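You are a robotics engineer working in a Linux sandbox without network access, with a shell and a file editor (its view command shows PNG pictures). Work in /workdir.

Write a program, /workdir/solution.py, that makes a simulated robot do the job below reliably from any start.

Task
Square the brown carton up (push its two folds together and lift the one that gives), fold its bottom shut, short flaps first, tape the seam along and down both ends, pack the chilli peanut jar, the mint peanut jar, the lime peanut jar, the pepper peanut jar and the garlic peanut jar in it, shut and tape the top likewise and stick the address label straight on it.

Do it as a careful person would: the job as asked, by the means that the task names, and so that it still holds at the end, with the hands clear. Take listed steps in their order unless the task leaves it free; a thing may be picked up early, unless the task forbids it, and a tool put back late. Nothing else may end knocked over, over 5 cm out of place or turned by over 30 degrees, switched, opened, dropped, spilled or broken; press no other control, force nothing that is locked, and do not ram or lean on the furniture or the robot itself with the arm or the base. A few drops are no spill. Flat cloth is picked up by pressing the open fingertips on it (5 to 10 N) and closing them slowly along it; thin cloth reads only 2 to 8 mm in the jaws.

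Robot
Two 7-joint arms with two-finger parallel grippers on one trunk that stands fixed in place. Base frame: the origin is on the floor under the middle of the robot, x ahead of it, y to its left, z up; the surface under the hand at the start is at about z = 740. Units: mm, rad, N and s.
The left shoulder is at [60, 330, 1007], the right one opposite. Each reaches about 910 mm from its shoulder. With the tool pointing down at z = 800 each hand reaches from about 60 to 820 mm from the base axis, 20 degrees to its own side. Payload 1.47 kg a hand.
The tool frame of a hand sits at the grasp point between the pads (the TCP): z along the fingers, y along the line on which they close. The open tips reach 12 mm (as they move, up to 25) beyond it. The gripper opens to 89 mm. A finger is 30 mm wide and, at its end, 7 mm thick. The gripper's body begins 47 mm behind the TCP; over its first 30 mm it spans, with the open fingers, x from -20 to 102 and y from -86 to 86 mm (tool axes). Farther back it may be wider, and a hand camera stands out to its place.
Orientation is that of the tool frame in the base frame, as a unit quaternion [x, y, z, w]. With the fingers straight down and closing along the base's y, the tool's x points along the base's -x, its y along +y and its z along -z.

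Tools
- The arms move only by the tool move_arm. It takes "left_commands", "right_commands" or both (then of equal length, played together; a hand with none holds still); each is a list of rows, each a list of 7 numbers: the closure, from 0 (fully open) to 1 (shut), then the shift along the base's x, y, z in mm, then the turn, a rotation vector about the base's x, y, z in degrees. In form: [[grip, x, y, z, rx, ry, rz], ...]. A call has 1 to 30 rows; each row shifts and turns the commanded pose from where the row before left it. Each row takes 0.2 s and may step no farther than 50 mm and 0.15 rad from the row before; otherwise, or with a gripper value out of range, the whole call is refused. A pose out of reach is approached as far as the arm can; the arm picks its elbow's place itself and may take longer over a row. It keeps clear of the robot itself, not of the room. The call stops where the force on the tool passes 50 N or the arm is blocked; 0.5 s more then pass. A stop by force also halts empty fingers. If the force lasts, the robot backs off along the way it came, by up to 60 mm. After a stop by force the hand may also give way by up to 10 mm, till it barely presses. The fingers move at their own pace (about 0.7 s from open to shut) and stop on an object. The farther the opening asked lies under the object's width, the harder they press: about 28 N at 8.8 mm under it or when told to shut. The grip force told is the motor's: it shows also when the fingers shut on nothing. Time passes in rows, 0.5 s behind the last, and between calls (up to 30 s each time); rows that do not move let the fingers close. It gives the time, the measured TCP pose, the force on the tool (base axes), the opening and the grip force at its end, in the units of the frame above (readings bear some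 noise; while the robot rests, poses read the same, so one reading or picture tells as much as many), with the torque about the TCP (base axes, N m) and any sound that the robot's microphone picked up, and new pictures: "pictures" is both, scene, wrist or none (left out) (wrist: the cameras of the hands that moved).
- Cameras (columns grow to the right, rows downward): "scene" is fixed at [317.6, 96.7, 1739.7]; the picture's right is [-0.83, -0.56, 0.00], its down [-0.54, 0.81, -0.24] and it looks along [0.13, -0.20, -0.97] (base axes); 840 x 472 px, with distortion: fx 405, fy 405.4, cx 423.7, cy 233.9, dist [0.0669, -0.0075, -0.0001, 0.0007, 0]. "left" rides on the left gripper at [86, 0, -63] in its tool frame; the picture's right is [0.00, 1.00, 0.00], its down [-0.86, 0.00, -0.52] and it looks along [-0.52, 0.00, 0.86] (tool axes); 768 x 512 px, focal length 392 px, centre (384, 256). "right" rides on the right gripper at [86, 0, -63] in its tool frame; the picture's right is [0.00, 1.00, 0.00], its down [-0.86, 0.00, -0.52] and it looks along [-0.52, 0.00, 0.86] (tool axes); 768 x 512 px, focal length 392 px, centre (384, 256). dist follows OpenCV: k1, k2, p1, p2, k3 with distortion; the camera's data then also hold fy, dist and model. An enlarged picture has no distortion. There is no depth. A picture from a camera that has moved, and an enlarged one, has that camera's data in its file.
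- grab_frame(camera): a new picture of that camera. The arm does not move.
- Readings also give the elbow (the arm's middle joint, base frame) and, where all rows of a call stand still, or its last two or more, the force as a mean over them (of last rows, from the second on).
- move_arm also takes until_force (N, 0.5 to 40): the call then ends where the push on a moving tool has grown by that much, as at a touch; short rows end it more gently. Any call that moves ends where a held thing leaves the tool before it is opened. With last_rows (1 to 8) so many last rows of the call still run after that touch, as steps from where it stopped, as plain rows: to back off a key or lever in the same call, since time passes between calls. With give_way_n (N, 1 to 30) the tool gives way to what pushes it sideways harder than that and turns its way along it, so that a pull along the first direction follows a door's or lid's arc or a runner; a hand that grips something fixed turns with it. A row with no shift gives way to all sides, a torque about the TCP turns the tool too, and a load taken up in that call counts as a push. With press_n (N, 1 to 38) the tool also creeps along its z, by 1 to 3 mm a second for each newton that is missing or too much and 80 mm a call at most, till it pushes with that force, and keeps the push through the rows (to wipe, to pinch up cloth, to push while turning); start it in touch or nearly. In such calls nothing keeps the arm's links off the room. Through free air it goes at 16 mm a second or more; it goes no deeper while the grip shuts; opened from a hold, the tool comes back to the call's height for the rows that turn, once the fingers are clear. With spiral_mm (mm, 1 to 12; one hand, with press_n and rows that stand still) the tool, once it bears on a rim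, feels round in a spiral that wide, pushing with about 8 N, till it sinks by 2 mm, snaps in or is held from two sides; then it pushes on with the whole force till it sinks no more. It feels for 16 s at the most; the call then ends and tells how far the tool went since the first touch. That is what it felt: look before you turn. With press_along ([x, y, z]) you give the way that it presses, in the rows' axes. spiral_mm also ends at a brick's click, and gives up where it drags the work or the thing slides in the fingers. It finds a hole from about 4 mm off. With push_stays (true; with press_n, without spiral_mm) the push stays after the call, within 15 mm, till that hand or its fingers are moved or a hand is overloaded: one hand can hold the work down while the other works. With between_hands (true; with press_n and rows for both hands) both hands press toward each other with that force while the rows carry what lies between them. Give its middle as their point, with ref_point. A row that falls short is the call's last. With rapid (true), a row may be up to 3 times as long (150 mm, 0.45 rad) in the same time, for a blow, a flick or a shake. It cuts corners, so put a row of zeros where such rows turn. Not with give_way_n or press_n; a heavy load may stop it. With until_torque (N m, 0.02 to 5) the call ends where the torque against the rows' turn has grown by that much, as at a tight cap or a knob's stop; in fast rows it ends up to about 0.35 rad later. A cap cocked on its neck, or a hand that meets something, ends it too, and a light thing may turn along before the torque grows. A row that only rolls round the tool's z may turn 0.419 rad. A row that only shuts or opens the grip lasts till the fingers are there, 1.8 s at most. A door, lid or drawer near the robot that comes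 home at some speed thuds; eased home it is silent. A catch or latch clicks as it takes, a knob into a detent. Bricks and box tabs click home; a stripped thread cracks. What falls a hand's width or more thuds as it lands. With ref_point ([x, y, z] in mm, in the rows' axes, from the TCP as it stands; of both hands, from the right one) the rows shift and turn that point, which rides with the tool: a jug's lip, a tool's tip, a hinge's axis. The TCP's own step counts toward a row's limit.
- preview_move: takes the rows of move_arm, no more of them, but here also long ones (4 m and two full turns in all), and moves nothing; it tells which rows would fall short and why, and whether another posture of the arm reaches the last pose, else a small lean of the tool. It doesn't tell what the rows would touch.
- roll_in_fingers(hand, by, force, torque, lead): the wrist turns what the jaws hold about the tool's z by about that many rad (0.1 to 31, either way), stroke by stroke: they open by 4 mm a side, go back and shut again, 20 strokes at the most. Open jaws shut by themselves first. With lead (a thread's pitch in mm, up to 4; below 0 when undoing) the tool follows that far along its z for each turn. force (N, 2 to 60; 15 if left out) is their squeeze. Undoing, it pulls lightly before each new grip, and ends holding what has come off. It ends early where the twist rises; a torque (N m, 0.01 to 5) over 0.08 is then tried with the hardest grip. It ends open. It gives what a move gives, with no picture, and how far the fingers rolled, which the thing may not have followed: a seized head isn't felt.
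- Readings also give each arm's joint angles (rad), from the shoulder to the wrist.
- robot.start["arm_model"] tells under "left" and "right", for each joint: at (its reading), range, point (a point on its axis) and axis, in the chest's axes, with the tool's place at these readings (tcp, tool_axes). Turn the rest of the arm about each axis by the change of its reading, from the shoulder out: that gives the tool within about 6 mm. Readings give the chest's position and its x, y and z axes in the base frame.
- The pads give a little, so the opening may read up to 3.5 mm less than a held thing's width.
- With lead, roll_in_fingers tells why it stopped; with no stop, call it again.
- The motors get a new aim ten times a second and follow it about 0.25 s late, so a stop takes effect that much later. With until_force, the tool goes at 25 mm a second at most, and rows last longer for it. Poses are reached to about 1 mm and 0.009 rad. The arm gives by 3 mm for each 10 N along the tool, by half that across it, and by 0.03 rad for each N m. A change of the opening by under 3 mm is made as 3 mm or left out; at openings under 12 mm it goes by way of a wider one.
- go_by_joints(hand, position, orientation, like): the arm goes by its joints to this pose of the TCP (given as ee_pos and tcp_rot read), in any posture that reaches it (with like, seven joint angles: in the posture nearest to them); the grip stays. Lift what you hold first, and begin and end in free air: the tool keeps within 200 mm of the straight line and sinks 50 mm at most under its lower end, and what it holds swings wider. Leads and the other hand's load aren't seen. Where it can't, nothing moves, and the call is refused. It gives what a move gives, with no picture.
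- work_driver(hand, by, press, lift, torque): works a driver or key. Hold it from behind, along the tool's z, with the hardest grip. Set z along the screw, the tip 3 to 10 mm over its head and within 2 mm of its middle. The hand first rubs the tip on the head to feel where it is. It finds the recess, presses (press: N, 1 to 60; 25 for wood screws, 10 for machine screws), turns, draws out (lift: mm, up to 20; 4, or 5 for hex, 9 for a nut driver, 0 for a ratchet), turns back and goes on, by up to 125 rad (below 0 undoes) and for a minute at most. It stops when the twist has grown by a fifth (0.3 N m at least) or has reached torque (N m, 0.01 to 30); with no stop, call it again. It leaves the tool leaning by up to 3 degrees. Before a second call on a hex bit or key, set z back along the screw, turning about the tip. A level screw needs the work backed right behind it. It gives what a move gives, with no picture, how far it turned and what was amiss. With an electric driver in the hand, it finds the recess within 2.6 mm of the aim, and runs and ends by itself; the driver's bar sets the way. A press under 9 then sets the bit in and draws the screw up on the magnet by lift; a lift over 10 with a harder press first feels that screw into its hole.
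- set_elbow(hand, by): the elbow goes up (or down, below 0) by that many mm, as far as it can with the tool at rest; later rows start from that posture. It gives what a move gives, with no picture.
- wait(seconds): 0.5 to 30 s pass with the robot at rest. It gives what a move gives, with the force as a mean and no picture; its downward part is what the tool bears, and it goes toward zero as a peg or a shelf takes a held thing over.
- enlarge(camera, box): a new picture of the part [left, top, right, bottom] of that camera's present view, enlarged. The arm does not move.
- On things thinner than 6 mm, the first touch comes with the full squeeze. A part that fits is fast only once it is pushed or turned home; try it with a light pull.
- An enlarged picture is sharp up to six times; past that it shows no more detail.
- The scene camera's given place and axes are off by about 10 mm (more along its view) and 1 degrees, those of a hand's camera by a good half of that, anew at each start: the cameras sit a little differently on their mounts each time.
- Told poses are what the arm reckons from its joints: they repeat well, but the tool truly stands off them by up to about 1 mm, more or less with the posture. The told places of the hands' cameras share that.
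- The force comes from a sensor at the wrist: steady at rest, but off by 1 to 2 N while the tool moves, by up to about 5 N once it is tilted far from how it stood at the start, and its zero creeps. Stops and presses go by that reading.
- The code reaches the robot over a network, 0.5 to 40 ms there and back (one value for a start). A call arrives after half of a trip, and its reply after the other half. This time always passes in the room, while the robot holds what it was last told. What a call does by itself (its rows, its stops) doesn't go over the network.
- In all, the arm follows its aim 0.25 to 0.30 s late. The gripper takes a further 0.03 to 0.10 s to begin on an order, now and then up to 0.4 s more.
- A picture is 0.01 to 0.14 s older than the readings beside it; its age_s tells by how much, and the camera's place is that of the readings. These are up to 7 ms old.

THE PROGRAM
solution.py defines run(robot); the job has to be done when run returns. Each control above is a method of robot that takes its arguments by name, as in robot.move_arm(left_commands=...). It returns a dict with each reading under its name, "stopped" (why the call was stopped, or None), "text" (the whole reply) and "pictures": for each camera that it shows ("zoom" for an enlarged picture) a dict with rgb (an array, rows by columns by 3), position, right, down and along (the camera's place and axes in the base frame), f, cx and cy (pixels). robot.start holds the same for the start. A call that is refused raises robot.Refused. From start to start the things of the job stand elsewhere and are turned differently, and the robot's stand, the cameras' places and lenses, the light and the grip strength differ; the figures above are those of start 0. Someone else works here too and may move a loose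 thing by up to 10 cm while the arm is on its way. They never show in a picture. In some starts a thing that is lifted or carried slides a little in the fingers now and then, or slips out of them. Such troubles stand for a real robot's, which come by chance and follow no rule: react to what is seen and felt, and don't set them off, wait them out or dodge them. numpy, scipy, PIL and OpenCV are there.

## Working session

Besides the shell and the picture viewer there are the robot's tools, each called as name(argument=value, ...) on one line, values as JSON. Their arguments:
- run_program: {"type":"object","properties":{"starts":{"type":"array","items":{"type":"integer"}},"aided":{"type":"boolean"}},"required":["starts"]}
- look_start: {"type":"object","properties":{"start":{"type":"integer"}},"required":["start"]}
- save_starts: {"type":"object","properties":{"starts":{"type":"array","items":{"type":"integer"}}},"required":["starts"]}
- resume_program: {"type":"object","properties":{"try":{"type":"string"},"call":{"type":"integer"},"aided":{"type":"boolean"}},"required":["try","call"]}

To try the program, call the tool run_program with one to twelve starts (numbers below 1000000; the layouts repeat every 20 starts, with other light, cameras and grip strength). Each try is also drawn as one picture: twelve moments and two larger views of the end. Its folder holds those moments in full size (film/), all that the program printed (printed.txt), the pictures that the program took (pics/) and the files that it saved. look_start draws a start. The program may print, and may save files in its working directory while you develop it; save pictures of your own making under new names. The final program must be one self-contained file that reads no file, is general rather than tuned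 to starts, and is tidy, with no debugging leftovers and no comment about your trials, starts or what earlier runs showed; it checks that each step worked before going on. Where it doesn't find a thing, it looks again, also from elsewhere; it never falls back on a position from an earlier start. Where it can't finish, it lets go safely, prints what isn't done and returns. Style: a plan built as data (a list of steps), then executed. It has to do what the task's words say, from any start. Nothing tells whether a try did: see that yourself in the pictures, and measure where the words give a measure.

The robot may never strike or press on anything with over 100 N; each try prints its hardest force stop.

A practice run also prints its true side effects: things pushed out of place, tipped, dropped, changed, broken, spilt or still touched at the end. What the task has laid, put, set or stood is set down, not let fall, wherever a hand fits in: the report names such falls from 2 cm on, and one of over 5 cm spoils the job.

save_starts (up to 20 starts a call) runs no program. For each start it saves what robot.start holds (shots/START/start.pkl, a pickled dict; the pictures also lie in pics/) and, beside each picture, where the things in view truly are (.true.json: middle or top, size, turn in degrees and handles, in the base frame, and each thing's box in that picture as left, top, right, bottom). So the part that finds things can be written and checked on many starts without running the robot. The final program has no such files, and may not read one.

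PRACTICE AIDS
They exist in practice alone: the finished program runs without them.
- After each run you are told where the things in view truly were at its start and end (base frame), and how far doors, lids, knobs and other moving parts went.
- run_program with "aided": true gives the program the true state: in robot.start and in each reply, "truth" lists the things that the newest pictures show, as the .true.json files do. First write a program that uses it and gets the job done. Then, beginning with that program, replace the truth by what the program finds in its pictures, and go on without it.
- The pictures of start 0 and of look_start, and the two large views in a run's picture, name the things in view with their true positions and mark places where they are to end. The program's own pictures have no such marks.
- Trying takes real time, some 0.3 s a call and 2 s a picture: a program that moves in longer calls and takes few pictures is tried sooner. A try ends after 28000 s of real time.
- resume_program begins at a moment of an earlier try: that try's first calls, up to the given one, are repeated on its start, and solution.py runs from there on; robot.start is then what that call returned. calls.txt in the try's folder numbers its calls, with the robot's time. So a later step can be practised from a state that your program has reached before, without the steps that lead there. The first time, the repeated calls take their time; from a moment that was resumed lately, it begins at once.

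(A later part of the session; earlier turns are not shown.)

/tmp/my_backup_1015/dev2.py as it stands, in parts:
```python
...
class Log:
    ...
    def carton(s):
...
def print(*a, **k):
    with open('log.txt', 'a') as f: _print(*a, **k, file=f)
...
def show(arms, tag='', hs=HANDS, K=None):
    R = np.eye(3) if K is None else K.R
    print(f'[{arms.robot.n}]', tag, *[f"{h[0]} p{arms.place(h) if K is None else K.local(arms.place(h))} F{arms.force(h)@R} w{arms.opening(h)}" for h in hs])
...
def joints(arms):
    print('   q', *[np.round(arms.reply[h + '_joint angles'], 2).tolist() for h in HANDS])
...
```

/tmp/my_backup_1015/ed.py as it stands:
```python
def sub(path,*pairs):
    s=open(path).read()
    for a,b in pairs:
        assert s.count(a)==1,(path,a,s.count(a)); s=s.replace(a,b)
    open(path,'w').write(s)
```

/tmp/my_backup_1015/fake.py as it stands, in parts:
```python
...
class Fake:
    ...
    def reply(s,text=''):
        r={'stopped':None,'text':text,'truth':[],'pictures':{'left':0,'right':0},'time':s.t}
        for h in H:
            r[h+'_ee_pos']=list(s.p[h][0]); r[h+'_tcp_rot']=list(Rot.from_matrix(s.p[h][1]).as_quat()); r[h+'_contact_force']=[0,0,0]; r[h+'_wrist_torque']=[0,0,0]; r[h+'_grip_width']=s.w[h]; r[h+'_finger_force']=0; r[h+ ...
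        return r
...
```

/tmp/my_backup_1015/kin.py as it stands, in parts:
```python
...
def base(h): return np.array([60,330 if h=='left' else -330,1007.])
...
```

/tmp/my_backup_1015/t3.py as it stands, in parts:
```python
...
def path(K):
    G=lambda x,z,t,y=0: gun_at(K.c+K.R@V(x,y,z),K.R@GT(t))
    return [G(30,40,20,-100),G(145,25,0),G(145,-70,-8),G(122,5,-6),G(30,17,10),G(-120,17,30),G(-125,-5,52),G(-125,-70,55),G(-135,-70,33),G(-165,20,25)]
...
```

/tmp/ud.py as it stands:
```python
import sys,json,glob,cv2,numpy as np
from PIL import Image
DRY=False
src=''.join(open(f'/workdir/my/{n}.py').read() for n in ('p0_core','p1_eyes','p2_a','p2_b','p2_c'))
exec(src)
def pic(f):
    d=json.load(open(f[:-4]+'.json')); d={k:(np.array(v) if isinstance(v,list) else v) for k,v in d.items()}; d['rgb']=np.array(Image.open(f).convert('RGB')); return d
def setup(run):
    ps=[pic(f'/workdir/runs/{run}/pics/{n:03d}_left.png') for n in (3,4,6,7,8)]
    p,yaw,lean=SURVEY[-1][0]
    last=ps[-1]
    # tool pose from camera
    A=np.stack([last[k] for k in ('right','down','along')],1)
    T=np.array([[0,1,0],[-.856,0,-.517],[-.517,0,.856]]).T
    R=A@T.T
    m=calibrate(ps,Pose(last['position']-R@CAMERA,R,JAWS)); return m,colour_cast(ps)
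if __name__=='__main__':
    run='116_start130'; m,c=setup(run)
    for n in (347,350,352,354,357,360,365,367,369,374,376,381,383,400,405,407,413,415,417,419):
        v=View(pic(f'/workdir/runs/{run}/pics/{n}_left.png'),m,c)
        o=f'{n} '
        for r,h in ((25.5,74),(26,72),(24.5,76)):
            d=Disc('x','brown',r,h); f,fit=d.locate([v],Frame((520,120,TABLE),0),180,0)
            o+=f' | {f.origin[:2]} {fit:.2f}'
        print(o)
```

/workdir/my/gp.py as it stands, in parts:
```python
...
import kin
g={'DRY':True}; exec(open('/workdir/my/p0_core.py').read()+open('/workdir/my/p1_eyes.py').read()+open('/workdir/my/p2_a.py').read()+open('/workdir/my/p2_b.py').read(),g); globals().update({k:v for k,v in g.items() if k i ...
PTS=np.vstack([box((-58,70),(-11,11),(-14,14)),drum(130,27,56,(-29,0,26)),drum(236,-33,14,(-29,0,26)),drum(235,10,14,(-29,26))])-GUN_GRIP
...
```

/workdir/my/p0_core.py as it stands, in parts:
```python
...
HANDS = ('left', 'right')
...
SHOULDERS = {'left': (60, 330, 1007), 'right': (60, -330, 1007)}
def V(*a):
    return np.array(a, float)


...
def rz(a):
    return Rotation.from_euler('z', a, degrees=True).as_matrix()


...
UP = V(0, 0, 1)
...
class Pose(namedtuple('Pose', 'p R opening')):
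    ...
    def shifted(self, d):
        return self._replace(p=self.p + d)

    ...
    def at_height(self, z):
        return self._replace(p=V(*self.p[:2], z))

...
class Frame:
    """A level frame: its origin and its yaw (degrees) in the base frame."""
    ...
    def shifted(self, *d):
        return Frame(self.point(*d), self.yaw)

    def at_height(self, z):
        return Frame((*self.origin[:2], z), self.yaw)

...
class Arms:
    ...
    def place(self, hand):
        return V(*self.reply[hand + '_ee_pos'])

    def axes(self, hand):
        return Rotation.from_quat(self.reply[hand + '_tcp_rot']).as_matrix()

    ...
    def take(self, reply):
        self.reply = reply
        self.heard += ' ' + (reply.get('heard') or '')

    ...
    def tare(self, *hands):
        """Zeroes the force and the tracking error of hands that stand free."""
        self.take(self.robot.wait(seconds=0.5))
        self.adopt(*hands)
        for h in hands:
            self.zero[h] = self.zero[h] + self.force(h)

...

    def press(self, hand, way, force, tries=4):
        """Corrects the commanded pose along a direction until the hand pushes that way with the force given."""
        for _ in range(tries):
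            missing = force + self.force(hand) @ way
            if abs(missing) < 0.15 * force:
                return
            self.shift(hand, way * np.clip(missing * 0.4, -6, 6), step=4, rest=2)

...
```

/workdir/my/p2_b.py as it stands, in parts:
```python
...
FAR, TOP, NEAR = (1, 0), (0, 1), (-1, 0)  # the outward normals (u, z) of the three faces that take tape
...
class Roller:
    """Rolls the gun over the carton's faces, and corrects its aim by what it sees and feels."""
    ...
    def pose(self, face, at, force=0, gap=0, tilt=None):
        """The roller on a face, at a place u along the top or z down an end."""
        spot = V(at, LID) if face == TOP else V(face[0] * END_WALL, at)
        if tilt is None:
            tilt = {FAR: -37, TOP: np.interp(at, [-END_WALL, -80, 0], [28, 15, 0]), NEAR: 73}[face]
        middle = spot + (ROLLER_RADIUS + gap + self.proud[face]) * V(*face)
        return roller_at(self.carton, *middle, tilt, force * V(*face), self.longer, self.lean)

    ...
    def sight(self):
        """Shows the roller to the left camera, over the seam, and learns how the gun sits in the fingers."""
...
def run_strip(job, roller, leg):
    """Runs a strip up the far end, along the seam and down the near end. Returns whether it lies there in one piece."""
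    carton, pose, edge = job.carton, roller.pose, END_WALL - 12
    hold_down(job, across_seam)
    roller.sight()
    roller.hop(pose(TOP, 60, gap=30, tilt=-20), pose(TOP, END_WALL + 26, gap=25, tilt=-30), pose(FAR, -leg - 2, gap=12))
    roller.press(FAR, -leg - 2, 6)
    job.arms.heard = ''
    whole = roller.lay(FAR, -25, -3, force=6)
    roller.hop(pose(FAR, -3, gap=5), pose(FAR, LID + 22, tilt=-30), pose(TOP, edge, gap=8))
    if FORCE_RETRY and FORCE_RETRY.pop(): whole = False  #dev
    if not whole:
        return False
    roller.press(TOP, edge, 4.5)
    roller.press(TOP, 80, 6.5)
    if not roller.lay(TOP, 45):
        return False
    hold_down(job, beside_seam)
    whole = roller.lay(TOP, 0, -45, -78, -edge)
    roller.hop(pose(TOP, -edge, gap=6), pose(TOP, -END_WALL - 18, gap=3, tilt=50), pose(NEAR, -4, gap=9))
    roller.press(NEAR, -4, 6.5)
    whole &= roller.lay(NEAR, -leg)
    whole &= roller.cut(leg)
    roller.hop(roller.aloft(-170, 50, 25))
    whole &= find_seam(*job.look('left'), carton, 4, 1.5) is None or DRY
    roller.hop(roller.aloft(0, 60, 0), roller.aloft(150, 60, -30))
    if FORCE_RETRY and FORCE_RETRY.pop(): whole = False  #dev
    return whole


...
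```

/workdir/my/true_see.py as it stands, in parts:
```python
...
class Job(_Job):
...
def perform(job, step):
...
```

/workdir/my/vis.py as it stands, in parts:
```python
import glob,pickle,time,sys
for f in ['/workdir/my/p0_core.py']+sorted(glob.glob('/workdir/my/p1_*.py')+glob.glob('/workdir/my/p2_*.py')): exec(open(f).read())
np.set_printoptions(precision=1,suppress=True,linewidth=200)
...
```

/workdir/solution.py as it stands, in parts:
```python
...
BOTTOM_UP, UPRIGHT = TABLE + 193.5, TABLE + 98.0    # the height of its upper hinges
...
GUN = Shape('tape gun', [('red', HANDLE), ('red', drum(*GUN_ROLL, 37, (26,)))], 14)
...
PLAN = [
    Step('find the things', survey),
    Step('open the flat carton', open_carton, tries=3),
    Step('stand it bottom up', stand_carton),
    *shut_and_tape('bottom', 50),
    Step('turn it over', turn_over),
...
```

```bash
cd /workdir; python3 - <<'EOF'
exec(open('/workdir/my/ed.py').read())
sub('/workdir/my/p2_b.py',("    roller.sight()\n","    roller.sight()\n    job.arms.free_elbow('right')\n"))
sub('/workdir/my/p0_core.py',("    def press(self, hand, way, force, tries=4):",'''    def free_elbow(self, hand):
        """Raises an elbow that leans in toward the trunk."""
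        if abs(self.reply[hand + '_elbow'][1]) < abs(SHOULDERS[hand][1]) - 60:
            self.take(self.robot.set_elbow(hand=hand, by=100))
            self.tare(hand)

    def press(self, hand, way, force, tries=4):'''))
sub('/workdir/my/fake.py',("r[h+'_finger_force']=0;","r[h+'_finger_force']=0; r[h+'_elbow']=list(base(h));"))
EOF
cat > my/elb.py <<'EOF'
def run(robot):
    job = Job(robot); arms = job.arms
    job.mounts = {h: V(*MOUNT) for h in HANDS}; job.casts = {h: V(*CAST) for h in HANDS}
    job.carton = Frame((0, 0, 0), 0); p0 = Roller(job).pose(TOP, 5, gap=18, tilt=-15)
    D = arms.axes('right') @ p0.R.T; yaw = np.degrees(np.arctan2(D[1, 0], D[0, 0]))
    job.carton = Frame(arms.place('right') - rz(yaw) @ p0.p, yaw); print(job.carton.origin, yaw); job.carton = job.carton.at_height(BOTTOM_UP)
    arms.aim['left'] = arms.aim['left'].shifted(-6 * UP); arms.holds['right'] = GUN.name
    joints(arms); show(arms)
    with suppress(Failed): perform(job, PLAN[6])
EOF
python3 - <<'EOF' | tail -1 > /tmp/mc.txt
import sys; sys.path.insert(0,'/tmp')
from ud import *
m,c=setup('131_start144'); print(f'MOUNT, CAST = {m.tolist()}, {c.tolist()}')
EOF
cat my/p0_core.py my/p1_*.py my/p2_*.py my/p3_*.py my/dev2.py my/true_see.py /tmp/mc.txt my/elb.py > solution.py
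```

```text
(no output)
```

resume_program(try="131_start144", call=107, aided=true)

```text
start 144: the program ran to its end; ended at 292 s after 39 calls; force stops 0; side effects: carton front bottom is still touched; tape gun is still touched; picture: runs/133_start144/film.png
truly, at the start (base frame, mm): brown carton middle [490.0, -135.0, 742.0], turned -79.0 degrees; chilli peanut jar middle [372.0, 177.0, 788.0], turned -105.0 degrees; brown carton inside top [446.0, -143.0, 838.0], turned -79.0 degrees; mint peanut jar middle [409.0, 81.0, 788.0], turned -96.0 degrees; lime peanut jar middle [464.0, 168.0, 788.0], turned -87.0 degrees; pepper peanut jar middle [501.0, 72.0, 788.0], turned -105.0 degrees; garlic peanut jar middle [556.0, 159.0, 788.0], turned -96.0 degrees; address label middle [681.0, 124.0, 815.0], turned -91.0 degrees; brown carton left bottom flap middle [393.0, -133.0, 749.0], turned to 0.0 degrees (shut 90.0, open 0.0); brown carton front bottom flap middle [393.0, -154.0, 742.0], turned to 0.0 degrees (shut 90.0, open 0.0); brown carton left wall middle [486.0, -115.0, 749.0], turned to 2.0 degrees (shut 90.0, open 0.0); brown carton back bottom flap middle [428.0, -340.0, 752.0], turned to 0.0 degrees (shut 90.0, open 0.0); brown carton back wall middle [525.0, -322.0, 752.0], turned to 178.0 degrees (shut 90.0, open 0.0); brown carton left top flap middle [579.0, -98.0, 749.0], turned to 0.0 degrees (shut 90.0, open 0.0); brown carton front top flap middle [587.0, -117.0, 742.0], turned to 0.0 degrees (shut 90.0, open 0.0); jar board middle [459.0, 122.0, 745.0], turned -96.0 degrees
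truly, at the end (base frame, mm): brown carton middle [583.0, -87.0, 886.0], turned 135.0 degrees; chilli peanut jar middle [372.0, 177.0, 788.0], turned -105.0 degrees; brown carton inside top [514.0, -155.0, 931.0], turned 135.0 degrees; mint peanut jar middle [409.0, 81.0, 788.0], turned -96.0 degrees; lime peanut jar middle [464.0, 168.0, 788.0], turned -87.0 degrees; pepper peanut jar middle [501.0, 72.0, 788.0], turned -105.0 degrees; garlic peanut jar middle [556.0, 159.0, 788.0], turned -96.0 degrees; address label middle [681.0, 124.0, 815.0], turned -91.0 degrees; brown carton front bottom flap middle [549.0, -121.0, 937.0], turned to 90.2 degrees (shut 90.0, open 0.0); red tape gun middle [684.0, -352.0, 1093.0], turned 137.0 degrees; brown carton right bottom flap middle [463.0, -105.0, 933.0], turned to 90.0 degrees (shut 90.0, open 0.0); brown carton back bottom flap middle [475.0, -185.0, 937.0], turned to 90.2 degrees (shut 90.0, open 0.0); brown carton right wall middle [430.0, -70.0, 886.0], turned to 88.0 degrees (shut 90.0, open 0.0); brown carton left bottom flap middle [561.0, -201.0, 933.0], turned to 90.0 degrees (shut 90.0, open 0.0); brown carton back wall middle [441.0, -219.0, 886.0], turned to 92.0 degrees (shut 90.0, open 0.0); brown carton left wall middle [594.0, -236.0, 886.0], turned to 88.0 degrees (shut 90.0, open 0.0)
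truly, parts that move: brown carton left bottom flap turns from 90 (shut) to 0 (open) degrees: 0 at the start, 0 to 90 on the way, 90 at the end; brown carton front bottom flap turns from 90 (shut) to 0 (open) degrees: 0 at the start, -4.4 to 90.3 on the way, 90.2 at the end; brown carton left wall turns from 90 (shut) to 0 (open) degrees: 2 at the start, 2 to 128.4 on the way, 88 at the end; brown carton back bottom flap turns from 90 (shut) to 0 (open) degrees: 0 at the start, -3.9 to 90.3 on the way, 90.2 at the end; brown carton back wall turns from 90 (shut) to 0 (open) degrees: 178 at the start, 51.6 to 178 on the way, 92 at the end; brown carton left top flap turns from 90 (shut) to 0 (open) degrees: 0 at the start, 0 to 0.1 on the way, 0.1 at the end; brown carton front top flap turns from 90 (shut) to 0 (open) degrees: 0 at the start, -0.8 to 2.6 on the way, -0.5 at the end; brown carton back top flap turns from 90 (shut) to 0 (open) degrees: 0 at the start, -0.6 to 3.3 on the way, 2.5 at the end
```

```bash
cd /workdir; d=runs/133_start144; cut -c1-220 $d/log.txt; python3 - $d <<'EOF'
import json,sys,numpy as np
np.set_printoptions(precision=2,suppress=True,linewidth=220)
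for s in map(json.loads,open(sys.argv[1]+'/states.jsonl')):
    if 'right_elbow' in s and (s['n']<7 or s['call']!='wait'): print(s['n'],s['call'][:5],np.array(s['right_joint angles']),np.round(s['right_elbow']),np.round(s['right_ee_pos'],1),s['left_contact_force'])
EOF
```

```text
[ 511.6 -149.1  932.4] -44.75050069984263
   q [0.32, 0.25, 0.56, 1.87, -0.23, 0.79, -1.31] [-1.66, -0.82, 1.05, 2.0, 1.62, 1.74, -1.31]
[0]  l p[ 458.3 -103.3  962.1] F[-4.7  6.4 20.2] w0.0 r p[ 573.9 -210.8 1146.6] F[ 0.4 -0.  -3.9] w22.0
[3] see roller [ 512.4 -151.1  968.5] -44.8 fit 0.97 moved 3  0.1s
   roller 0.97 aside 1.5 longer 1.7
   [4 set_elbow] right hand out of reach, approached as far as the arm can: row 1
[8] at -52 felt 5.9 longer 4.7 [-2.  0.  0.] [5.9 0.2 0.5] 22.0 left [-7.6  1.3 20.6]
   [9 move_arm] heard: rip
[9] at -25 felt 5.5 longer 4.7 [-2.1  0.   0. ] [ 5.5 -0.5  0. ] 22.0 left [-7.7  1.2 20.1]
   [10 move_arm] heard: rip
[10] at -3 felt 5.6 longer 4.7 [-2.7  0.   0. ] [ 5.6 -0.4 -0.4] 22.0 left [-7.9  1.4 20.3]
   [13 move_arm] heard: rip
[13] at 107 felt 4.6 longer 4.7 [-3.2  0.   0. ] [0.3 0.6 4.6] 22.0 left [-7.1  1.3 19.9]
[14] at 80 felt 7.4 longer 4.8 [-3.2  0.   0. ] [0.8 0.1 7.4] 22.0 left [-7.   1.4 19.9]
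   [15 move_arm] heard: rip
[15] at 45 felt 6.6 longer 5.3 [-3.2  0.   0. ] [0.9 0.1 6.6] 22.0 left [-7.   1.2 20. ]
   [20 move_arm] heard: rip, rip
[20] at 0 felt 6.8 longer 5.4 [-3.2  0.   0. ] [ 0.7 -0.2  6.8] 22.0 left [-11.5   1.5  19.9]
   [21 move_arm] heard: rip, rip
[21] at -45 felt 6.7 longer 5.5 [-3.2  0.   0. ] [ 0.4 -0.3  6.7] 22.0 left [-11.4   1.3  20.1]
   [22 move_arm] heard: rip, rip
[22] at -78 felt 6.9 longer 5.7 [-3.2  0.   0. ] [-0.  -0.3  6.9] 22.0 left [-11.2   1.3  19.9]
   [23 move_arm] heard: rip
[23] at -107 felt 6.1 longer 5.9 [-3.2  0.   0. ] [ 0.1 -0.8  6.1] 22.0 left [-11.2   1.   20. ]
   [26 move_arm] heard: rip
[26] at -4 felt 2.7 longer 5.7 [-3.2  0.   0. ] [-2.7  0.1  0.2] 22.0 left [-8.5  0.8 19.1]
[27] at -4 felt 4.2 longer 5.7 [-3.2  0.  -1.9] [-4.2  0.3  0.4] 22.0 left [-6.6  0.3 18.6]
[28] at -4 felt 4.6 longer 5.7 [-3.2  0.  -3.1] [-4.6  0.3  0.4] 22.0 left [-6.8  0.7 18.7]
   [29 move_arm] heard: rip
[29] at -50 felt 5.3 longer 5.7 [-3.2  0.  -4. ] [-5.3  0.3  0.2] 22.0 left [-5.9  0.5 18.5]
[31] cut 47 r p[-242.6   -0.   111.1] F[-4.   0.8  0.1] w22.5
   [32 move_arm] heard: snap
[32] cut 44 r p[-233.9    0.3  116.3] F[-5.1  0.5 -1. ] w22.5
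   seam [-0.  -4.   3.5] 1.0 0.013
== 6 tape its bottom 39 t 292 [0.06, 0.8, 0.66, 1.18, 0.27, 1.43, -1.82] [-0.43, 0.44, 0.09, 1.25, 0.96, 1.46, -1.0]
1 move_ [-1.64 -0.82  1.05  2.02  1.62  1.72 -1.31] [ 120. -137. 1226.] [ 573.6 -211.  1147.2] [-4.4, 6.1, 20.4]
2 wait [-1.64 -0.82  1.05  2.01  1.62  1.72 -1.31] [ 120. -137. 1226.] [ 573.8 -211.  1147.2] [-4.8, 6.2, 20.2]
4 set_e [-0.71 -0.27  0.59  2.04  1.12  1.1  -1.2 ] [  53. -285. 1301.] [ 573.6 -211.1 1147. ] [-4.5, 6.4, 20.3]
5 wait [-0.72 -0.27  0.59  2.04  1.12  1.1  -1.2 ] [  53. -285. 1301.] [ 573.4 -210.7 1147.5] [-4.6, 6.4, 20.2]
6 move_ [-0.68  0.64  0.5   1.39  0.81  1.23 -1.05] [ 240. -444. 1215.] [ 714.2 -348.9 1018.6] [-4.5, 6.0, 20.3]
8 move_ [-0.7   0.56  0.51  1.48  0.83  1.2  -1.07] [ 226. -436. 1230.] [ 702.2 -341.7 1024.2] [-4.5, 6.3, 20.6]
9 move_ [-0.7   0.55  0.52  1.44  0.82  1.24 -1.03] [ 223. -433. 1234.] [ 702.  -341.3 1050.5] [-4.6, 6.3, 20.1]
10 move_ [-0.7   0.53  0.52  1.4   0.82  1.27 -0.99] [ 220. -431. 1237.] [ 701.2 -341.4 1072. ] [-4.6, 6.6, 20.3]
11 move_ [-0.68 -0.19  0.57  1.97  1.    0.93 -1.34] [  69. -301. 1303.] [ 611.7 -248.4 1155.5] [-4.6, 6.2, 20.3]
13 move_ [-0.67 -0.19  0.57  2.    1.02  0.91 -1.37] [  68. -300. 1303.] [ 611.8 -248.9 1145.7] [-4.1, 5.9, 19.9]
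14 move_ [-0.65 -0.27  0.57  2.06  1.05  0.91 -1.36] [  49. -286. 1301.] [ 593.1 -230.5 1145.5] [-4.0, 5.9, 19.9]
15 move_ [-0.65 -0.38  0.59  2.14  1.11  0.92 -1.35] [  24. -266. 1295.] [ 568.5 -205.5 1145.4] [-4.1, 5.8, 20.0]
16 move_ [-0.65 -0.38  0.59  2.14  1.11  0.92 -1.35] [  24. -266. 1295.] [ 568.7 -205.5 1145.3] [-2.3, -0.1, 4.4]
18 move_ [-0.65 -0.38  0.59  2.14  1.11  0.92 -1.35] [  24. -266. 1295.] [ 568.1 -205.6 1145.4] [-9.2, 8.4, 21.5]
19 move_ [-0.65 -0.38  0.59  2.14  1.11  0.92 -1.35] [  24. -266. 1295.] [ 568.1 -205.5 1145.4] [-9.4, 9.5, 24.6]
20 move_ [-0.59 -0.5   0.59  2.22  1.16  0.92 -1.3 ] [ -10. -248. 1284.] [ 536.2 -173.3 1145.4] [-9.7, 9.3, 24.5]
21 move_ [-0.5  -0.76  0.66  2.36  1.2   0.84 -1.25] [ -77. -219. 1247.] [ 483.1 -119.9 1148. ] [-9.8, 9.1, 24.7]
22 move_ [-0.43 -0.95  0.73  2.44  1.22  0.79 -1.18] [-122. -209. 1209.] [ 441.9  -81.  1147.1] [-9.6, 9.0, 24.5]
23 move_ [-0.36 -1.15  0.85  2.49  1.2   0.73 -1.07] [-163. -203. 1158.] [ 399.   -37.5 1141.1] [-9.8, 8.8, 24.6]
24 move_ [-0.14 -1.73  1.52  2.52  0.83  0.5  -0.54] [-220. -238.  962.] [ 285.8   75.7 1018.6] [-9.7, 8.4, 24.6]
26 move_ [-0.14 -1.71  1.52  2.56  0.84  0.46 -0.57] [-220. -237.  970.] [ 294.9   66.6 1024. ] [-8.1, 6.7, 23.7]
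27 move_ [-0.14 -1.7   1.52  2.56  0.85  0.45 -0.57] [-220. -236.  971.] [ 295.6   66.1 1023.9] [-7.0, 5.0, 23.2]
28 move_ [-0.14 -1.7   1.52  2.56  0.85  0.45 -0.57] [-220. -237.  972.] [ 295.5   65.7 1023.6] [-6.9, 5.4, 23.3]
29 move_ [-0.12 -1.73  1.66  2.57  0.91  0.42 -0.49] [-220. -243.  956.] [296.6  64.9 976.4] [-6.4, 4.7, 23.1]
30 move_ [-0.16 -1.44  1.43  2.63  1.04  0.34 -0.68] [-217. -231. 1054.] [ 323.6   37.1 1026.3] [-6.0, 4.0, 23.2]
31 move_ [-0.17 -1.29  1.31  2.64  1.08  0.33 -0.78] [-206. -234. 1101.] [ 339.3   21.7 1044.6] [-5.7, 3.7, 23.1]
32 move_ [-0.17 -1.25  1.27  2.64  1.09  0.34 -0.79] [-201. -235. 1114.] [ 345.7   15.8 1049.8] [-5.8, 3.5, 22.9]
33 move_ [-0.14 -1.35  1.3   2.6   1.02  0.42 -0.66] [-213. -239. 1083.] [ 317.7   42.6 1048. ] [-5.9, 3.9, 23.0]
34 move_ [-0.16 -1.18  0.78  2.44  0.9   0.75 -0.76] [-187. -251. 1153.] [ 339.9   -7.2 1175.5] [-6.2, 4.1, 23.3]
37 move_ [-0.35  0.03  0.12  1.73  0.95  1.21 -1.15] [ 119. -345. 1298.] [ 627.4 -292.6 1165. ] [-6.1, 3.9, 23.0]
38 move_ [-0.43  0.43  0.09  1.27  0.97  1.45 -1.01] [ 216. -396. 1252.] [ 694.9 -358.9 1148.4] [-6.1, 4.0, 23.2]
```

```bash
cd /workdir; python3 - <<'EOF'
import json,glob,re,sys,numpy as np,collections
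sys.path.insert(0,'my'); from kin import *
np.set_printoptions(precision=2,suppress=True,linewidth=220)
T=collections.defaultdict(list)
for f in sorted(glob.glob('runs/079*/log.txt')+glob.glob('runs/08[456]*/log.txt')+glob.glob('runs/093*/log.txt')+glob.glob('runs/11[45]*/log.txt')+glob.glob('runs/121*/log.txt')):
    S={s['n']:s for s in map(json.loads,open(f.replace('log.txt','states.jsonl')))}
    a=0
    for k,goal,n in re.findall(r'== (\d+) (.*?) (\d+) t ',open(f).read()):
        n=int(n)
        for h in ('left','right'):
            Q=np.array([S[i][h+'_joint angles'] for i in range(a+1,n+1) if h+'_elbow' in S[i]]); E=np.array([S[i][h+'_elbow'] for i in range(a+1,n+1) if h+'_elbow' in S[i]])
            if len(Q)==0: continue
            M=np.minimum(Q-LO,HI-Q).min(0)
            T[goal[:28],h].append((M.min(),M.argmin()+1,np.hypot(E[:,0]+90,E[:,1]).min(),Q[:,3].min(),E[:,1].max(),f.split('/')[1]))
        a=n
for (g,h),v in T.items():
    m=min(v); e=min(v,key=lambda x:x[2]); s=min(v,key=lambda x:x[3])
    print(f'{g:28} {h[0]} n={len(v):2} limit {m[0]:.2f} j{m[1]} (med {np.median([x[0] for x in v]):.2f}) {m[-1]:13} mast {e[2]:.0f} (med {np.median([x[2] for x in v]):.0f}) {e[-1]:13} q4 {s[3]:.2f}', f'wall y {max(x[4] for x in v):.0f} (med {np.median([x[4] for x in v]):.0f})' if h=='left' else '')
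EOF
```

```text
find the things              l n=34 limit 0.36 j7 (med 0.37) 084_start49   mast 331 (med 335) 084_start49   q4 1.29 wall y 325 (med 324)
find the things              r n=34 limit 0.35 j7 (med 0.36) 084_start19   mast 356 (med 357) 084_start23   q4 1.25 
open the flat carton         l n=33 limit 0.94 j4 (med 1.33) 084_start25   mast 344 (med 355) 093_start208  q4 0.89 wall y 281 (med 275)
open the flat carton         r n=33 limit 0.46 j4 (med 0.69) 079_start23   mast 336 (med 351) 084_start40   q4 1.58 
stand it bottom up           l n=32 limit 0.85 j5 (med 0.86) 084_start40   mast 373 (med 397) 093_start6    q4 1.01 wall y 323 (med 313)
stand it bottom up           r n=32 limit 0.62 j4 (med 0.63) 121_start127  mast 289 (med 306) 084_start21   q4 1.59 
square the carton for shutti l n=56 limit 0.90 j7 (med 1.30) 084_start33   mast 356 (med 359) 079_start29   q4 1.42 wall y 294 (med 287)
square the carton for shutti r n=56 limit 0.67 j4 (med 0.78) 084_start44   mast 291 (med 328) 084_start21   q4 1.29 
fold its bottom shut         l n=34 limit 0.87 j4 (med 0.88) 084_start33   mast 313 (med 315) 121_start124  q4 1.19 wall y 314 (med 306)
fold its bottom shut         r n=34 limit 0.50 j7 (med 0.51) 084_start21   mast 347 (med 351) 084_start19   q4 1.16 
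take the tape gun            l n=56 limit 1.16 j4 (med 1.28) 084_start40   mast 363 (med 365) 084_start49   q4 1.85 wall y 268 (med 266)
take the tape gun            r n=56 limit 0.01 j7 (med 0.50) 121_start124  mast 294 (med 332) 079_start24   q4 1.22 
tape its bottom              l n=31 limit 1.14 j4 (med 1.23) 084_start21   mast 364 (med 366) 086_start21   q4 1.09 wall y 299 (med 285)
tape its bottom              r n=31 limit 0.16 j3 (med 0.39) 121_start124  mast 99 (med 282) 084_start44   q4 1.14 
put the tape gun back        l n=54 limit 0.95 j7 (med 1.08) 084_start21   mast 408 (med 439) 084_start33   q4 1.45 wall y 339 (med 336)
put the tape gun back        r n=54 limit 0.05 j7 (med 0.54) 121_start124  mast 199 (med 327) 079_start24   q4 1.22 
turn it over                 l n=28 limit -0.03 j5 (med 0.13) 084_start40   mast 303 (med 314) 079_start26   q4 1.54 wall y 352 (med 350)
turn it over                 r n=28 limit 0.31 j7 (med 0.70) 084_start47   mast 199 (med 342) 079_start24   q4 0.78 
draw it near the jars        l n=28 limit 0.95 j7 (med 0.96) 084_start25   mast 393 (med 395) 093_start236  q4 1.20 wall y 295 (med 294)
draw it near the jars        r n=28 limit 0.71 j4 (med 0.72) 084_start25   mast 335 (med 338) 084_start25   q4 1.85 
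make room for packing        l n=28 limit 0.98 j7 (med 0.99) 084_start47   mast 393 (med 395) 093_start236  q4 1.68 wall y 295 (med 294)
make room for packing        r n=28 limit 0.96 j4 (med 0.97) 079_start26   mast 340 (med 343) 079_start25   q4 1.43 
pack the chilli peanut jar   l n=28 limit 0.19 j4 (med 0.32) 079_start28   mast 266 (med 304) 084_start31   q4 1.29 wall y 341 (med 317)
pack the chilli peanut jar   r n=28 limit 0.96 j4 (med 0.97) 079_start26   mast 339 (med 343) 084_start25   q4 1.43 
pack the mint peanut jar     l n=26 limit 0.35 j4 (med 0.64) 079_start34   mast 292 (med 331) 093_start236  q4 1.58 wall y 344 (med 316)
pack the mint peanut jar     r n=26 limit 0.96 j4 (med 0.97) 079_start26   mast 339 (med 343) 084_start25   q4 1.43 
pack the lime peanut jar     l n=25 limit 0.07 j7 (med 0.40) 093_start208  mast 318 (med 325) 079_start28   q4 1.33 wall y 316 (med 312)
pack the lime peanut jar     r n=25 limit 0.96 j4 (med 0.97) 079_start26   mast 340 (med 343) 079_start25   q4 1.43 
pack the pepper peanut jar   l n=25 limit 0.56 j7 (med 0.89) 079_start16   mast 331 (med 353) 079_start16   q4 1.12 wall y 312 (med 309)
pack the pepper peanut jar   r n=25 limit 0.96 j4 (med 0.97) 079_start26   mast 340 (med 343) 079_start25   q4 1.43 
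pack the garlic peanut jar   l n=24 limit 0.78 j7 (med 1.13) 079_start29   mast 349 (med 352) 079_start41   q4 1.03 wall y 325 (med 320)
pack the garlic peanut jar   r n=24 limit 0.96 j4 (med 0.97) 079_start26   mast 340 (med 343) 079_start25   q4 1.43 
fold its top shut            l n=24 limit 0.74 j4 (med 0.76) 114_start237  mast 323 (med 325) 079_start22   q4 1.30 wall y 309 (med 302)
fold its top shut            r n=24 limit 0.45 j7 (med 0.47) 084_start40   mast 344 (med 348) 093_start6    q4 1.52 
tape its top                 l n=24 limit 1.10 j7 (med 1.12) 079_start41   mast 362 (med 365) 084_start25   q4 1.31 wall y 287 (med 283)
tape its top                 r n=24 limit 0.21 j1 (med 0.32) 084_start44   mast 93 (med 252) 084_start44   q4 1.30 
peel the address label off i l n=22 limit 0.39 j6 (med 0.45) 084_start49   mast 341 (med 355) 093_start6    q4 1.70 wall y 338 (med 333)
peel the address label off i r n=22 limit 0.28 j7 (med 0.69) 084_start47   mast 237 (med 345) 084_start44   q4 1.24 
stick it on the carton       l n=22 limit 0.50 j4 (med 0.56) 084_start33   mast 327 (med 332) 114_start237  q4 2.07 wall y 311 (med 238)
stick it on the carton       r n=22 limit 0.84 j7 (med 0.92) 079_start29   mast 381 (med 382) 093_start6    q4 1.53 
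rub it down                  l n=22 limit 0.38 j7 (med 0.43) 093_start236  mast 361 (med 365) 084_start49   q4 2.40 wall y 315 (med 314)
rub it down                  r n=22 limit 0.68 j4 (med 0.70) 079_start34   mast 357 (med 359) 084_start21   q4 1.96 
check the tape on its bottom l n= 9 limit 0.59 j7 (med 0.64) 093_start15   mast 338 (med 341) 114_start243  q4 1.22 wall y 313 (med 285)
check the tape on its bottom r n= 9 limit 0.35 j7 (med 0.66) 114_start243  mast 280 (med 335) 114_start237  q4 1.18 
check the tape on its top    l n= 4 limit 0.64 j7 (med 0.66) 093_start236  mast 341 (med 343) 114_start237  q4 1.36 wall y 321 (med 279)
check the tape on its top    r n= 4 limit 0.27 j2 (med 0.66) 114_start237  mast 250 (med 339) 114_start237  q4 1.34 
```

```bash
cd /workdir; ls my; cat my/p2_c.py
```

```text
a.png
b.png
base.py
cam.py
col.py
cols.py
dev.py
dev2.py
drop.py
drop.sh
ed.py
elb.py
fake.py
final.py
flaps.py
g127.sh
gfit.py
gl.sh
gp.py
gun.py
gunh.py
h.sh
jarh.py
kin.py
last.sh
lids.py
m.py
margins.py
mk.sh
mont.py
opt.py
p0_core.py
p1_eyes.py
p2_a.py
p2_b.py
p2_c.py
p2_d.py
p3_plan.py
pics.py
plan.py
res.sh
res2.sh
seat.py
seq.py
slots.py
solution_107.txt
solution_116.txt
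solution_131.txt
st.py
sv.py
t1.py
t10.py
t11.py
t12.py
t13.py
t14.py
t15.py
t16.py
t17.py
t18.py
t19.py
t2.py
t20.py
t3.py
t4.py
t5.py
t6.py
t7.py
t8.py
t9.py
taph.py
top.sh
topple.py
trk.py
true_see.py
v1.py
v2.py
ver.py
vis.py
why.sh
# ---------------------------------------------------------------- turning over, packing


def quarter_turn(job, middle, there, roll, extent, name):
    """Clasps the carton by its end walls, lifts it, rolls it by a quarter turn and sets it down."""
    arms, style = job.arms, Clasp(45, DOWN, AHEAD)
    body = box(extent[0], (-LONG - 2, LONG + 2), V(0, extent[1]) + TABLE - middle.origin[2], 5)

    def above(frame):
        return both_clasp([(frame.shifted(0, 0, 130), roll + 10)], END_WALL + 40, style)

    for h, (pose,) in above(middle).items():
        arms.swing(h, pose, POSTURES[h + name])
    middle = job.close_in(Shape('carton', [('brown', body)], 20), middle, above)
    arms.go(**both_clasp([(middle, roll)], END_WALL + 16, style), step=20)
    move_clasped(arms, middle, there, roll, 90, TABLE + 178, END_WALL, style)
    arms.go(**both_clasp([(there.shifted(0, 0, 40), roll + 80)], END_WALL + 22, style), step=20)
    away = [(there.at_height(TABLE + 230), roll + 70), (there.at_height(TABLE + 270), -30)]
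    arms.go(**both_clasp(away, END_WALL + 40, style))


def turn_over(job):
    """Turns the carton onto its taped bottom, in two quarter turns about its long axis."""
    middle = Frame((*job.carton.origin[:2], TABLE + 130), job.carton.yaw + 90)
    lying = Frame((470, -218, TABLE + 97), 20)
    quarter_turn(job, middle, lying, -40, ((-SHORT - 2, SHORT + 2), 198), ' at end')
    quarter_turn(job, lying, lying.at_height(TABLE + 68), -55, ((-130, 68), 197), ' at lying end')
    job.carton = Frame((*lying.origin[:2], UPRIGHT), lying.yaw - 90)


JAR_GRIP, LYING_GRIP = 48.0, 33.0   # the height of the TCP on a standing and on a lying jar
JAR_OPEN, LYING_OPEN, JAR_LET_GO = 70.0, 63.0, 60.0
JAR_HELD = 49.3                     # the opening asked of fingers that hold a jar
FLOOR, OVER_FLAPS = TABLE + 8, UPRIGHT + FLAP + 35
# Each jar's place in the carton: u, v, where the hand's camera faces (all in the carton's axes) and the hand's lean.
SLOTS = {
    'chilli': (73, 3, 167, -18),
    'mint': (0, 3, 15, 12),
    'lime': (-62, 4, 0, -10),
    'pepper': (31, 60, -90, -18),
    'garlic': (31, -49, 90, -11),
}
JAR_BASE = Disc('upturned jar', 'peanut', JAR_RADIUS - 1, JAR_HEIGHT - 7)    # the peanuts under the clear base
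LAID, STOOD = Frame((600, 335, TABLE), 35), Frame((550, 300, TABLE), 8)   # where a fallen jar is laid and stood up


class Stray(Disc):
    """The lid of a jar that may stand on the board or beside it."""

    def locate(self, views, guess, reach, swing):
        return fittest(Disc.locate(self, views, guess.at_height(z), reach, swing) for z in (BOARD, TABLE))


def at_jar(foot, facing, lean, opening=JAR_OPEN, height=JAR_GRIP):
    """The pose that has the fingers round a jar."""
    return Pose(V(*foot) + height * UP, rz(facing + 180) @ ry(lean) @ DOWN, opening)


def room_at(job, name, pose):
    """How far, up to 14 mm, a hand at a jar keeps from the other jars, the carton, the label feeder and the wall."""
    points = hand_outline(pose)
    blocks = (job.carton, (LONG + 4, SHORT + 4, FLAP + 6)), (job.label.shifted(15, 0, -40), (75, 80, 42))
    gaps = [(np.abs(frame.local(points)) - size).max(1).min() - 5 for frame, size in blocks]
    gaps += [SIDE_WALL - 10 - points[:, 1].max(), SIDE_WALL - 110 - pose.wrist()[1]]
    return min(*gaps, *gaps_to_jars(job, points, name), 14)


def watch_carton(job):
    """Takes the right hand out of the left one's way, to where its camera sees the whole carton."""
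    job.arms.shift('right', V(0, -120, 30))
    job.arms.swing('right', eye_on(job.carton.point(0, 0, 30), 460, job.carton.yaw + 180, 48), POSTURES['over label'])


def follow_carton(job):
    """Notes a new place of the open carton if both cameras see it there; the jar in the hand hides part of it."""
    left, right = [standing(job.carton, FLAP).locate(job.look(h), job.carton, 110, 20)[0] for h in HANDS]
    if left.near(right, 12, 5) and not any(seen.near(job.carton, 12) for seen in (left, right)):
        job.carton = left.toward(right, 0.5)


def swing_over(arms, pose):
    """Takes the left hand over a pose, high enough for a jar to clear the flaps; near the wall the elbow draws in."""
    x, y, _ = pose.p
    if x < TABLE_EDGE or y > SIDE_WALL - 120:
        raise Failed('the hand has no room over the jar')
    elbow = np.interp(max(y, pose.wrist()[1]), (200, 320), (0, -0.5))
    posture = POSTURES['over jars'] + V(0, 0, elbow, 0, 0, 0, np.radians(wrap(pose.facing() - bearing('left', pose.p))))
    arms.rise('left', OVER_FLAPS + JAR_GRIP)
    arms.swing('left', pose.at_height(OVER_FLAPS + JAR_GRIP), posture)


def grip_jar(arms, name, pose):
    """Brings the open fingers down to the pose, feeling their way, shuts them on a jar and lifts it a little."""
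    if arms.move('left', pose.shifted(60 * UP), pose, step=5, rest=1, until_force=5):
        arms.shift('left', 60 * UP, step=15)
        raise Missed('something is in the way of the fingers')
    arms.grasp('left', name + ' jar', 2 * JAR_RADIUS, JAR_HELD)
    width = arms.opening('left')
    arms.shift('left', 20 * UP, step=8)
    show(arms, 'lifted %.1f' % arms.reply['left_finger_force'] if not DRY else '', ['left'])
    if arms.opening('left') < width - 1.2:
        set_jar_down(arms, pose)
        raise Missed('the %s jar has slid to the fingertips' % name)


def set_jar_down(arms, pose):
    """Lowers the jar until it touches, at about the pose given, and lets go of it."""
    arms.move('left', pose.opened(JAR_HELD).shifted(30 * UP), step=15, rest=1)
    arms.tare('left')
    if not arms.move('left', pose.opened(JAR_HELD).shifted(-10 * UP), step=3, until_force=3) and not DRY:
        arms.check_hold('left')
    show(arms, 'touch', ['left'])
    arms.release('left', JAR_LET_GO)
    arms.move('left', pose.opened(JAR_LET_GO).shifted(60 * UP), step=10)


def fallen(name):
    """A jar on its side, with x toward its bottom: its lid, and the whole of it."""
    colour = 'dark' if name == 'pepper' else LIDS[name].colour
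    lid = V(*[(x, LID_RADIUS * sin(a), JAR_RADIUS + LID_RADIUS * cos(a))
              for x in (-38, -23) for a in range(-60, 61, 15)])
    body = drum(0, 0, JAR_RADIUS - 1, (-36, 36)) @ ry(90).T + JAR_RADIUS * UP
    return Shape('fallen %s jar' % name, [(colour, lid), ('mottled ' + colour, body)], 12, -0.05)


def on_side(jar, height, offset, lean):
    """The pose that has the fingers round a fallen jar, by the offset from its middle toward its bottom."""
    facing = bearing('left', jar.origin) + np.clip(wrap(jar.yaw - bearing('left', jar.origin)), -165, 160)
    return at_jar(jar.point(offset, 0, 0), facing, lean, LYING_OPEN, height)


def draw_jar_clear(job, name, jar):
    """Sets the half-open fingertips astride a fallen jar and draws it toward where there is most room round it."""
    def astride(offset, tilt):
        axis = on_side(Frame(jar.origin, wrap(jar.yaw, 180)), JAR_RADIUS, offset, 0)
        R = axis.R @ rx(tilt)
        return Pose(axis.p - (tips(36) + 19) * R[:, 2], R, 36)

    def room(way):
        return sum(room_at(job, name, on_side(jar, LYING_GRIP, 0, 0).shifted(t * way)) for t in (0.3, 0.6, 1))

    arms = job.arms
    pose = max((astride(*how) for how in product((0, -18, 18), (0, 12, -12, 24, -24))),
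               key=lambda pose: min(room_at(job, name, pose), 3))
    way = max((rz(a) @ V(50, 0, 0) for a in range(0, 360, 20)), key=room)
    swing_over(arms, pose.shifted(way))
    arms.move('left', pose.shifted(90 * UP), pose.shifted(45 * UP), step=15)
    arms.bear_down('left', 65, 7)
    show(arms, 'astride %s' % way, ['left'])
    arms.shift('left', way, step=4, rest=2, until_force=15)
    arms.shift('left', 90 * UP, step=10)
    return Frame(jar.origin + way, jar.yaw)


def stand_jar_up(job, name, jar):
    """Lays a fallen jar where there is room, takes it anew with a slanting hand and stands it up."""
    arms, shape, grip = job.arms, fallen(name), None

    def merit(pose):
        wrist = pose.wrist() - SHOULDERS['left']
        return min(room_at(job, name, pose), np.linalg.norm(wrist) - 280, 690 - np.linalg.norm(wrist + 240 * UP), 5)

    def above(jar):
        nonlocal grip
        grips = product((LYING_GRIP, LYING_GRIP + 8), (0, 18, -8), (0, 15, -15, 30, 45))
        grip = max(grips, key=lambda grip: merit(on_side(jar, *grip)))
        print('   grip', grip, merit(on_side(jar, *grip)))  #dev
        swing_over(arms, on_side(jar, *grip))
        return dict(left=[on_side(jar, *grip).shifted(100 * UP)])

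    jar = job.close_in(shape, jar, above, reach=36, swing=40)
    for _ in range(2):
        if room_at(job, name, on_side(jar, *grip)) < 0:
            jar = job.close_in(shape, draw_jar_clear(job, name, jar), above, reach=60, swing=40)
    grip_jar(arms, name, on_side(jar, *grip))
    swing_over(arms, on_side(LAID, *grip))
    set_jar_down(arms, on_side(LAID, *grip))
    jar = job.close_in(shape, LAID, lambda jar: dict(left=[on_side(jar, 130, 0, 20)]), reach=60, swing=40)
    arms.move('left', on_side(jar, 120, -3, 55), turn=5)
    grip_jar(arms, name, on_side(jar, LYING_GRIP, -3, 55))
    arms.move('left', *[at_jar(STOOD.origin, STOOD.yaw, lean, JAR_HELD, 100) for lean in (10, -35)], step=15, turn=5)
    set_jar_down(arms, at_jar(STOOD.origin, STOOD.yaw, -35, height=JAR_HEIGHT / 2 + 3))
    arms.move('left', at_jar(STOOD.origin, STOOD.yaw, -10, height=170))
    return STOOD


def approach_jar(job, name, top, foot, wish, lean):
    """Takes the hand over a standing jar, facing as wished if there is room. Returns the jar's foot and the grip."""
    facing = None

    def merit(jar, facing):
        return room_at(job, name, at_jar(jar.origin, facing, lean)) - 0.02 * abs(facing - wish)

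    def above(jar):
        nonlocal facing
        facing = max(bearing('left', jar.origin) + np.arange(-165, 136, 15), key=lambda facing: merit(jar, facing))
        print('   facing', name, round(facing), round(room_at(job, name, at_jar(jar.origin, facing, lean, JAR_OPEN)), 1))  #dev
        swing_over(job.arms, at_jar(jar.origin, facing, lean))
        return dict(left=[at_jar(jar.origin + 90 * UP, facing, lean)])

    foot = job.close_in(top, foot, above, swing=0)
    return foot, at_jar(foot.origin, facing, lean)


def lay_jar_down(job, name, jar):
    """Sets a jar that stands on its lid where there is room, takes it anew with a slanting hand and lays it down."""
    arms, there = job.arms, at_jar(STOOD.origin, STOOD.yaw, 0)
    grip_jar(arms, name, approach_jar(job, name, JAR_BASE, jar, STOOD.yaw, 0)[1])
    swing_over(arms, there)
    set_jar_down(arms, there)
    jar = job.close_in(JAR_BASE, STOOD, lambda jar: dict(left=[at_jar(jar.origin, jar.yaw, -10, height=150)]), swing=0)
    grip = at_jar(jar.point(LYING_GRIP - JAR_RADIUS, 0, 0), jar.yaw, -35, height=JAR_HEIGHT / 2 + 5)
    arms.move('left', grip.shifted(90 * UP), turn=5)
    grip_jar(arms, name, grip)
    arms.move('left', *[on_side(place, 100, 0, lean).opened(JAR_HELD) for place, lean in ((jar, -35), (LAID, 55))],
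              step=15, turn=5)
    set_jar_down(arms, on_side(LAID, LYING_GRIP, 0, 55))
    arms.move('left', on_side(LAID, 170, 0, 10))
    return Frame(LAID.origin, LAID.yaw - 180)


def search_jar(job, name):
    """Looks over the board and the table for a jar, stands it up if it has fallen, and returns where it stands."""
    sights = []
    for y in (120, 350):
        swing_over(job.arms, at_jar((490, y - 60, TABLE), 90, 20))
        sights.append((job.look('left'), Frame((490, y, (TABLE + BOARD) / 2), 0)))

    def best(shape):
        seen, fit = fittest(shape.locate(views, middle, 180, 180) for views, middle in sights)
        return seen if fit > shape.least_fit else None

    if seen := best(Stray(*LIDS[name])):
        return seen
    if seen := best(JAR_BASE):
        with suppress(Unseen):
            return stand_jar_up(job, name, lay_jar_down(job, name, seen))
    if seen := best(fallen(name)):
        return stand_jar_up(job, name, seen)
    raise Failed('the %s jar is not to be found' % name)


def take_jar(job, name):
    """Takes a jar from above, with the lean that it needs in the carton."""
    lid, (_, _, turn, lean) = Stray(*LIDS[name]), SLOTS[name]
    for _ in range(5):
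        try:
            job.jars[name], grip = approach_jar(job, name, lid, job.jars[name], job.carton.yaw + turn, lean)
        except Unseen:
            with suppress(Unseen):
                job.jars[name] = search_jar(job, name)
            continue
        if not jars_moved(job):
            return grip_jar(job.arms, name, grip)
    raise Failed('the %s jar cannot be taken' % name)


def pack_jar(job, name):
    """Stands a jar at its place in the carton, and looks that it stands there."""
    arms, (u, v, turn, lean) = job.arms, SLOTS[name]
    take_jar(job, name)
    aim = at_jar(job.carton.point(u, v, 0), job.carton.yaw + turn, lean)
    try:
        swing_over(arms, aim)
    except Missed:    # a jar that slips out over its place may still stand there
        if np.hypot(*(arms.place('left') - aim.p)[:2]) > 40:
            raise
    follow_carton(job)
    slot = job.carton.at_height(FLOOR).shifted(u, v, 0)
    down, over = [at_jar(slot.at_height(z).origin, slot.yaw + turn, lean, JAR_HELD) for z in (FLOOR, OVER_FLAPS)]
    if arms.holds['left']:
        with suppress(Missed):
            arms.move('left', over, step=15)
            set_jar_down(arms, down)
    arms.move('left', over.opened(JAR_LET_GO), step=25, rest=1)
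    job.find(LIDS[name], slot, 'left', reach=24, swing=0)
    del job.jars[name]
```

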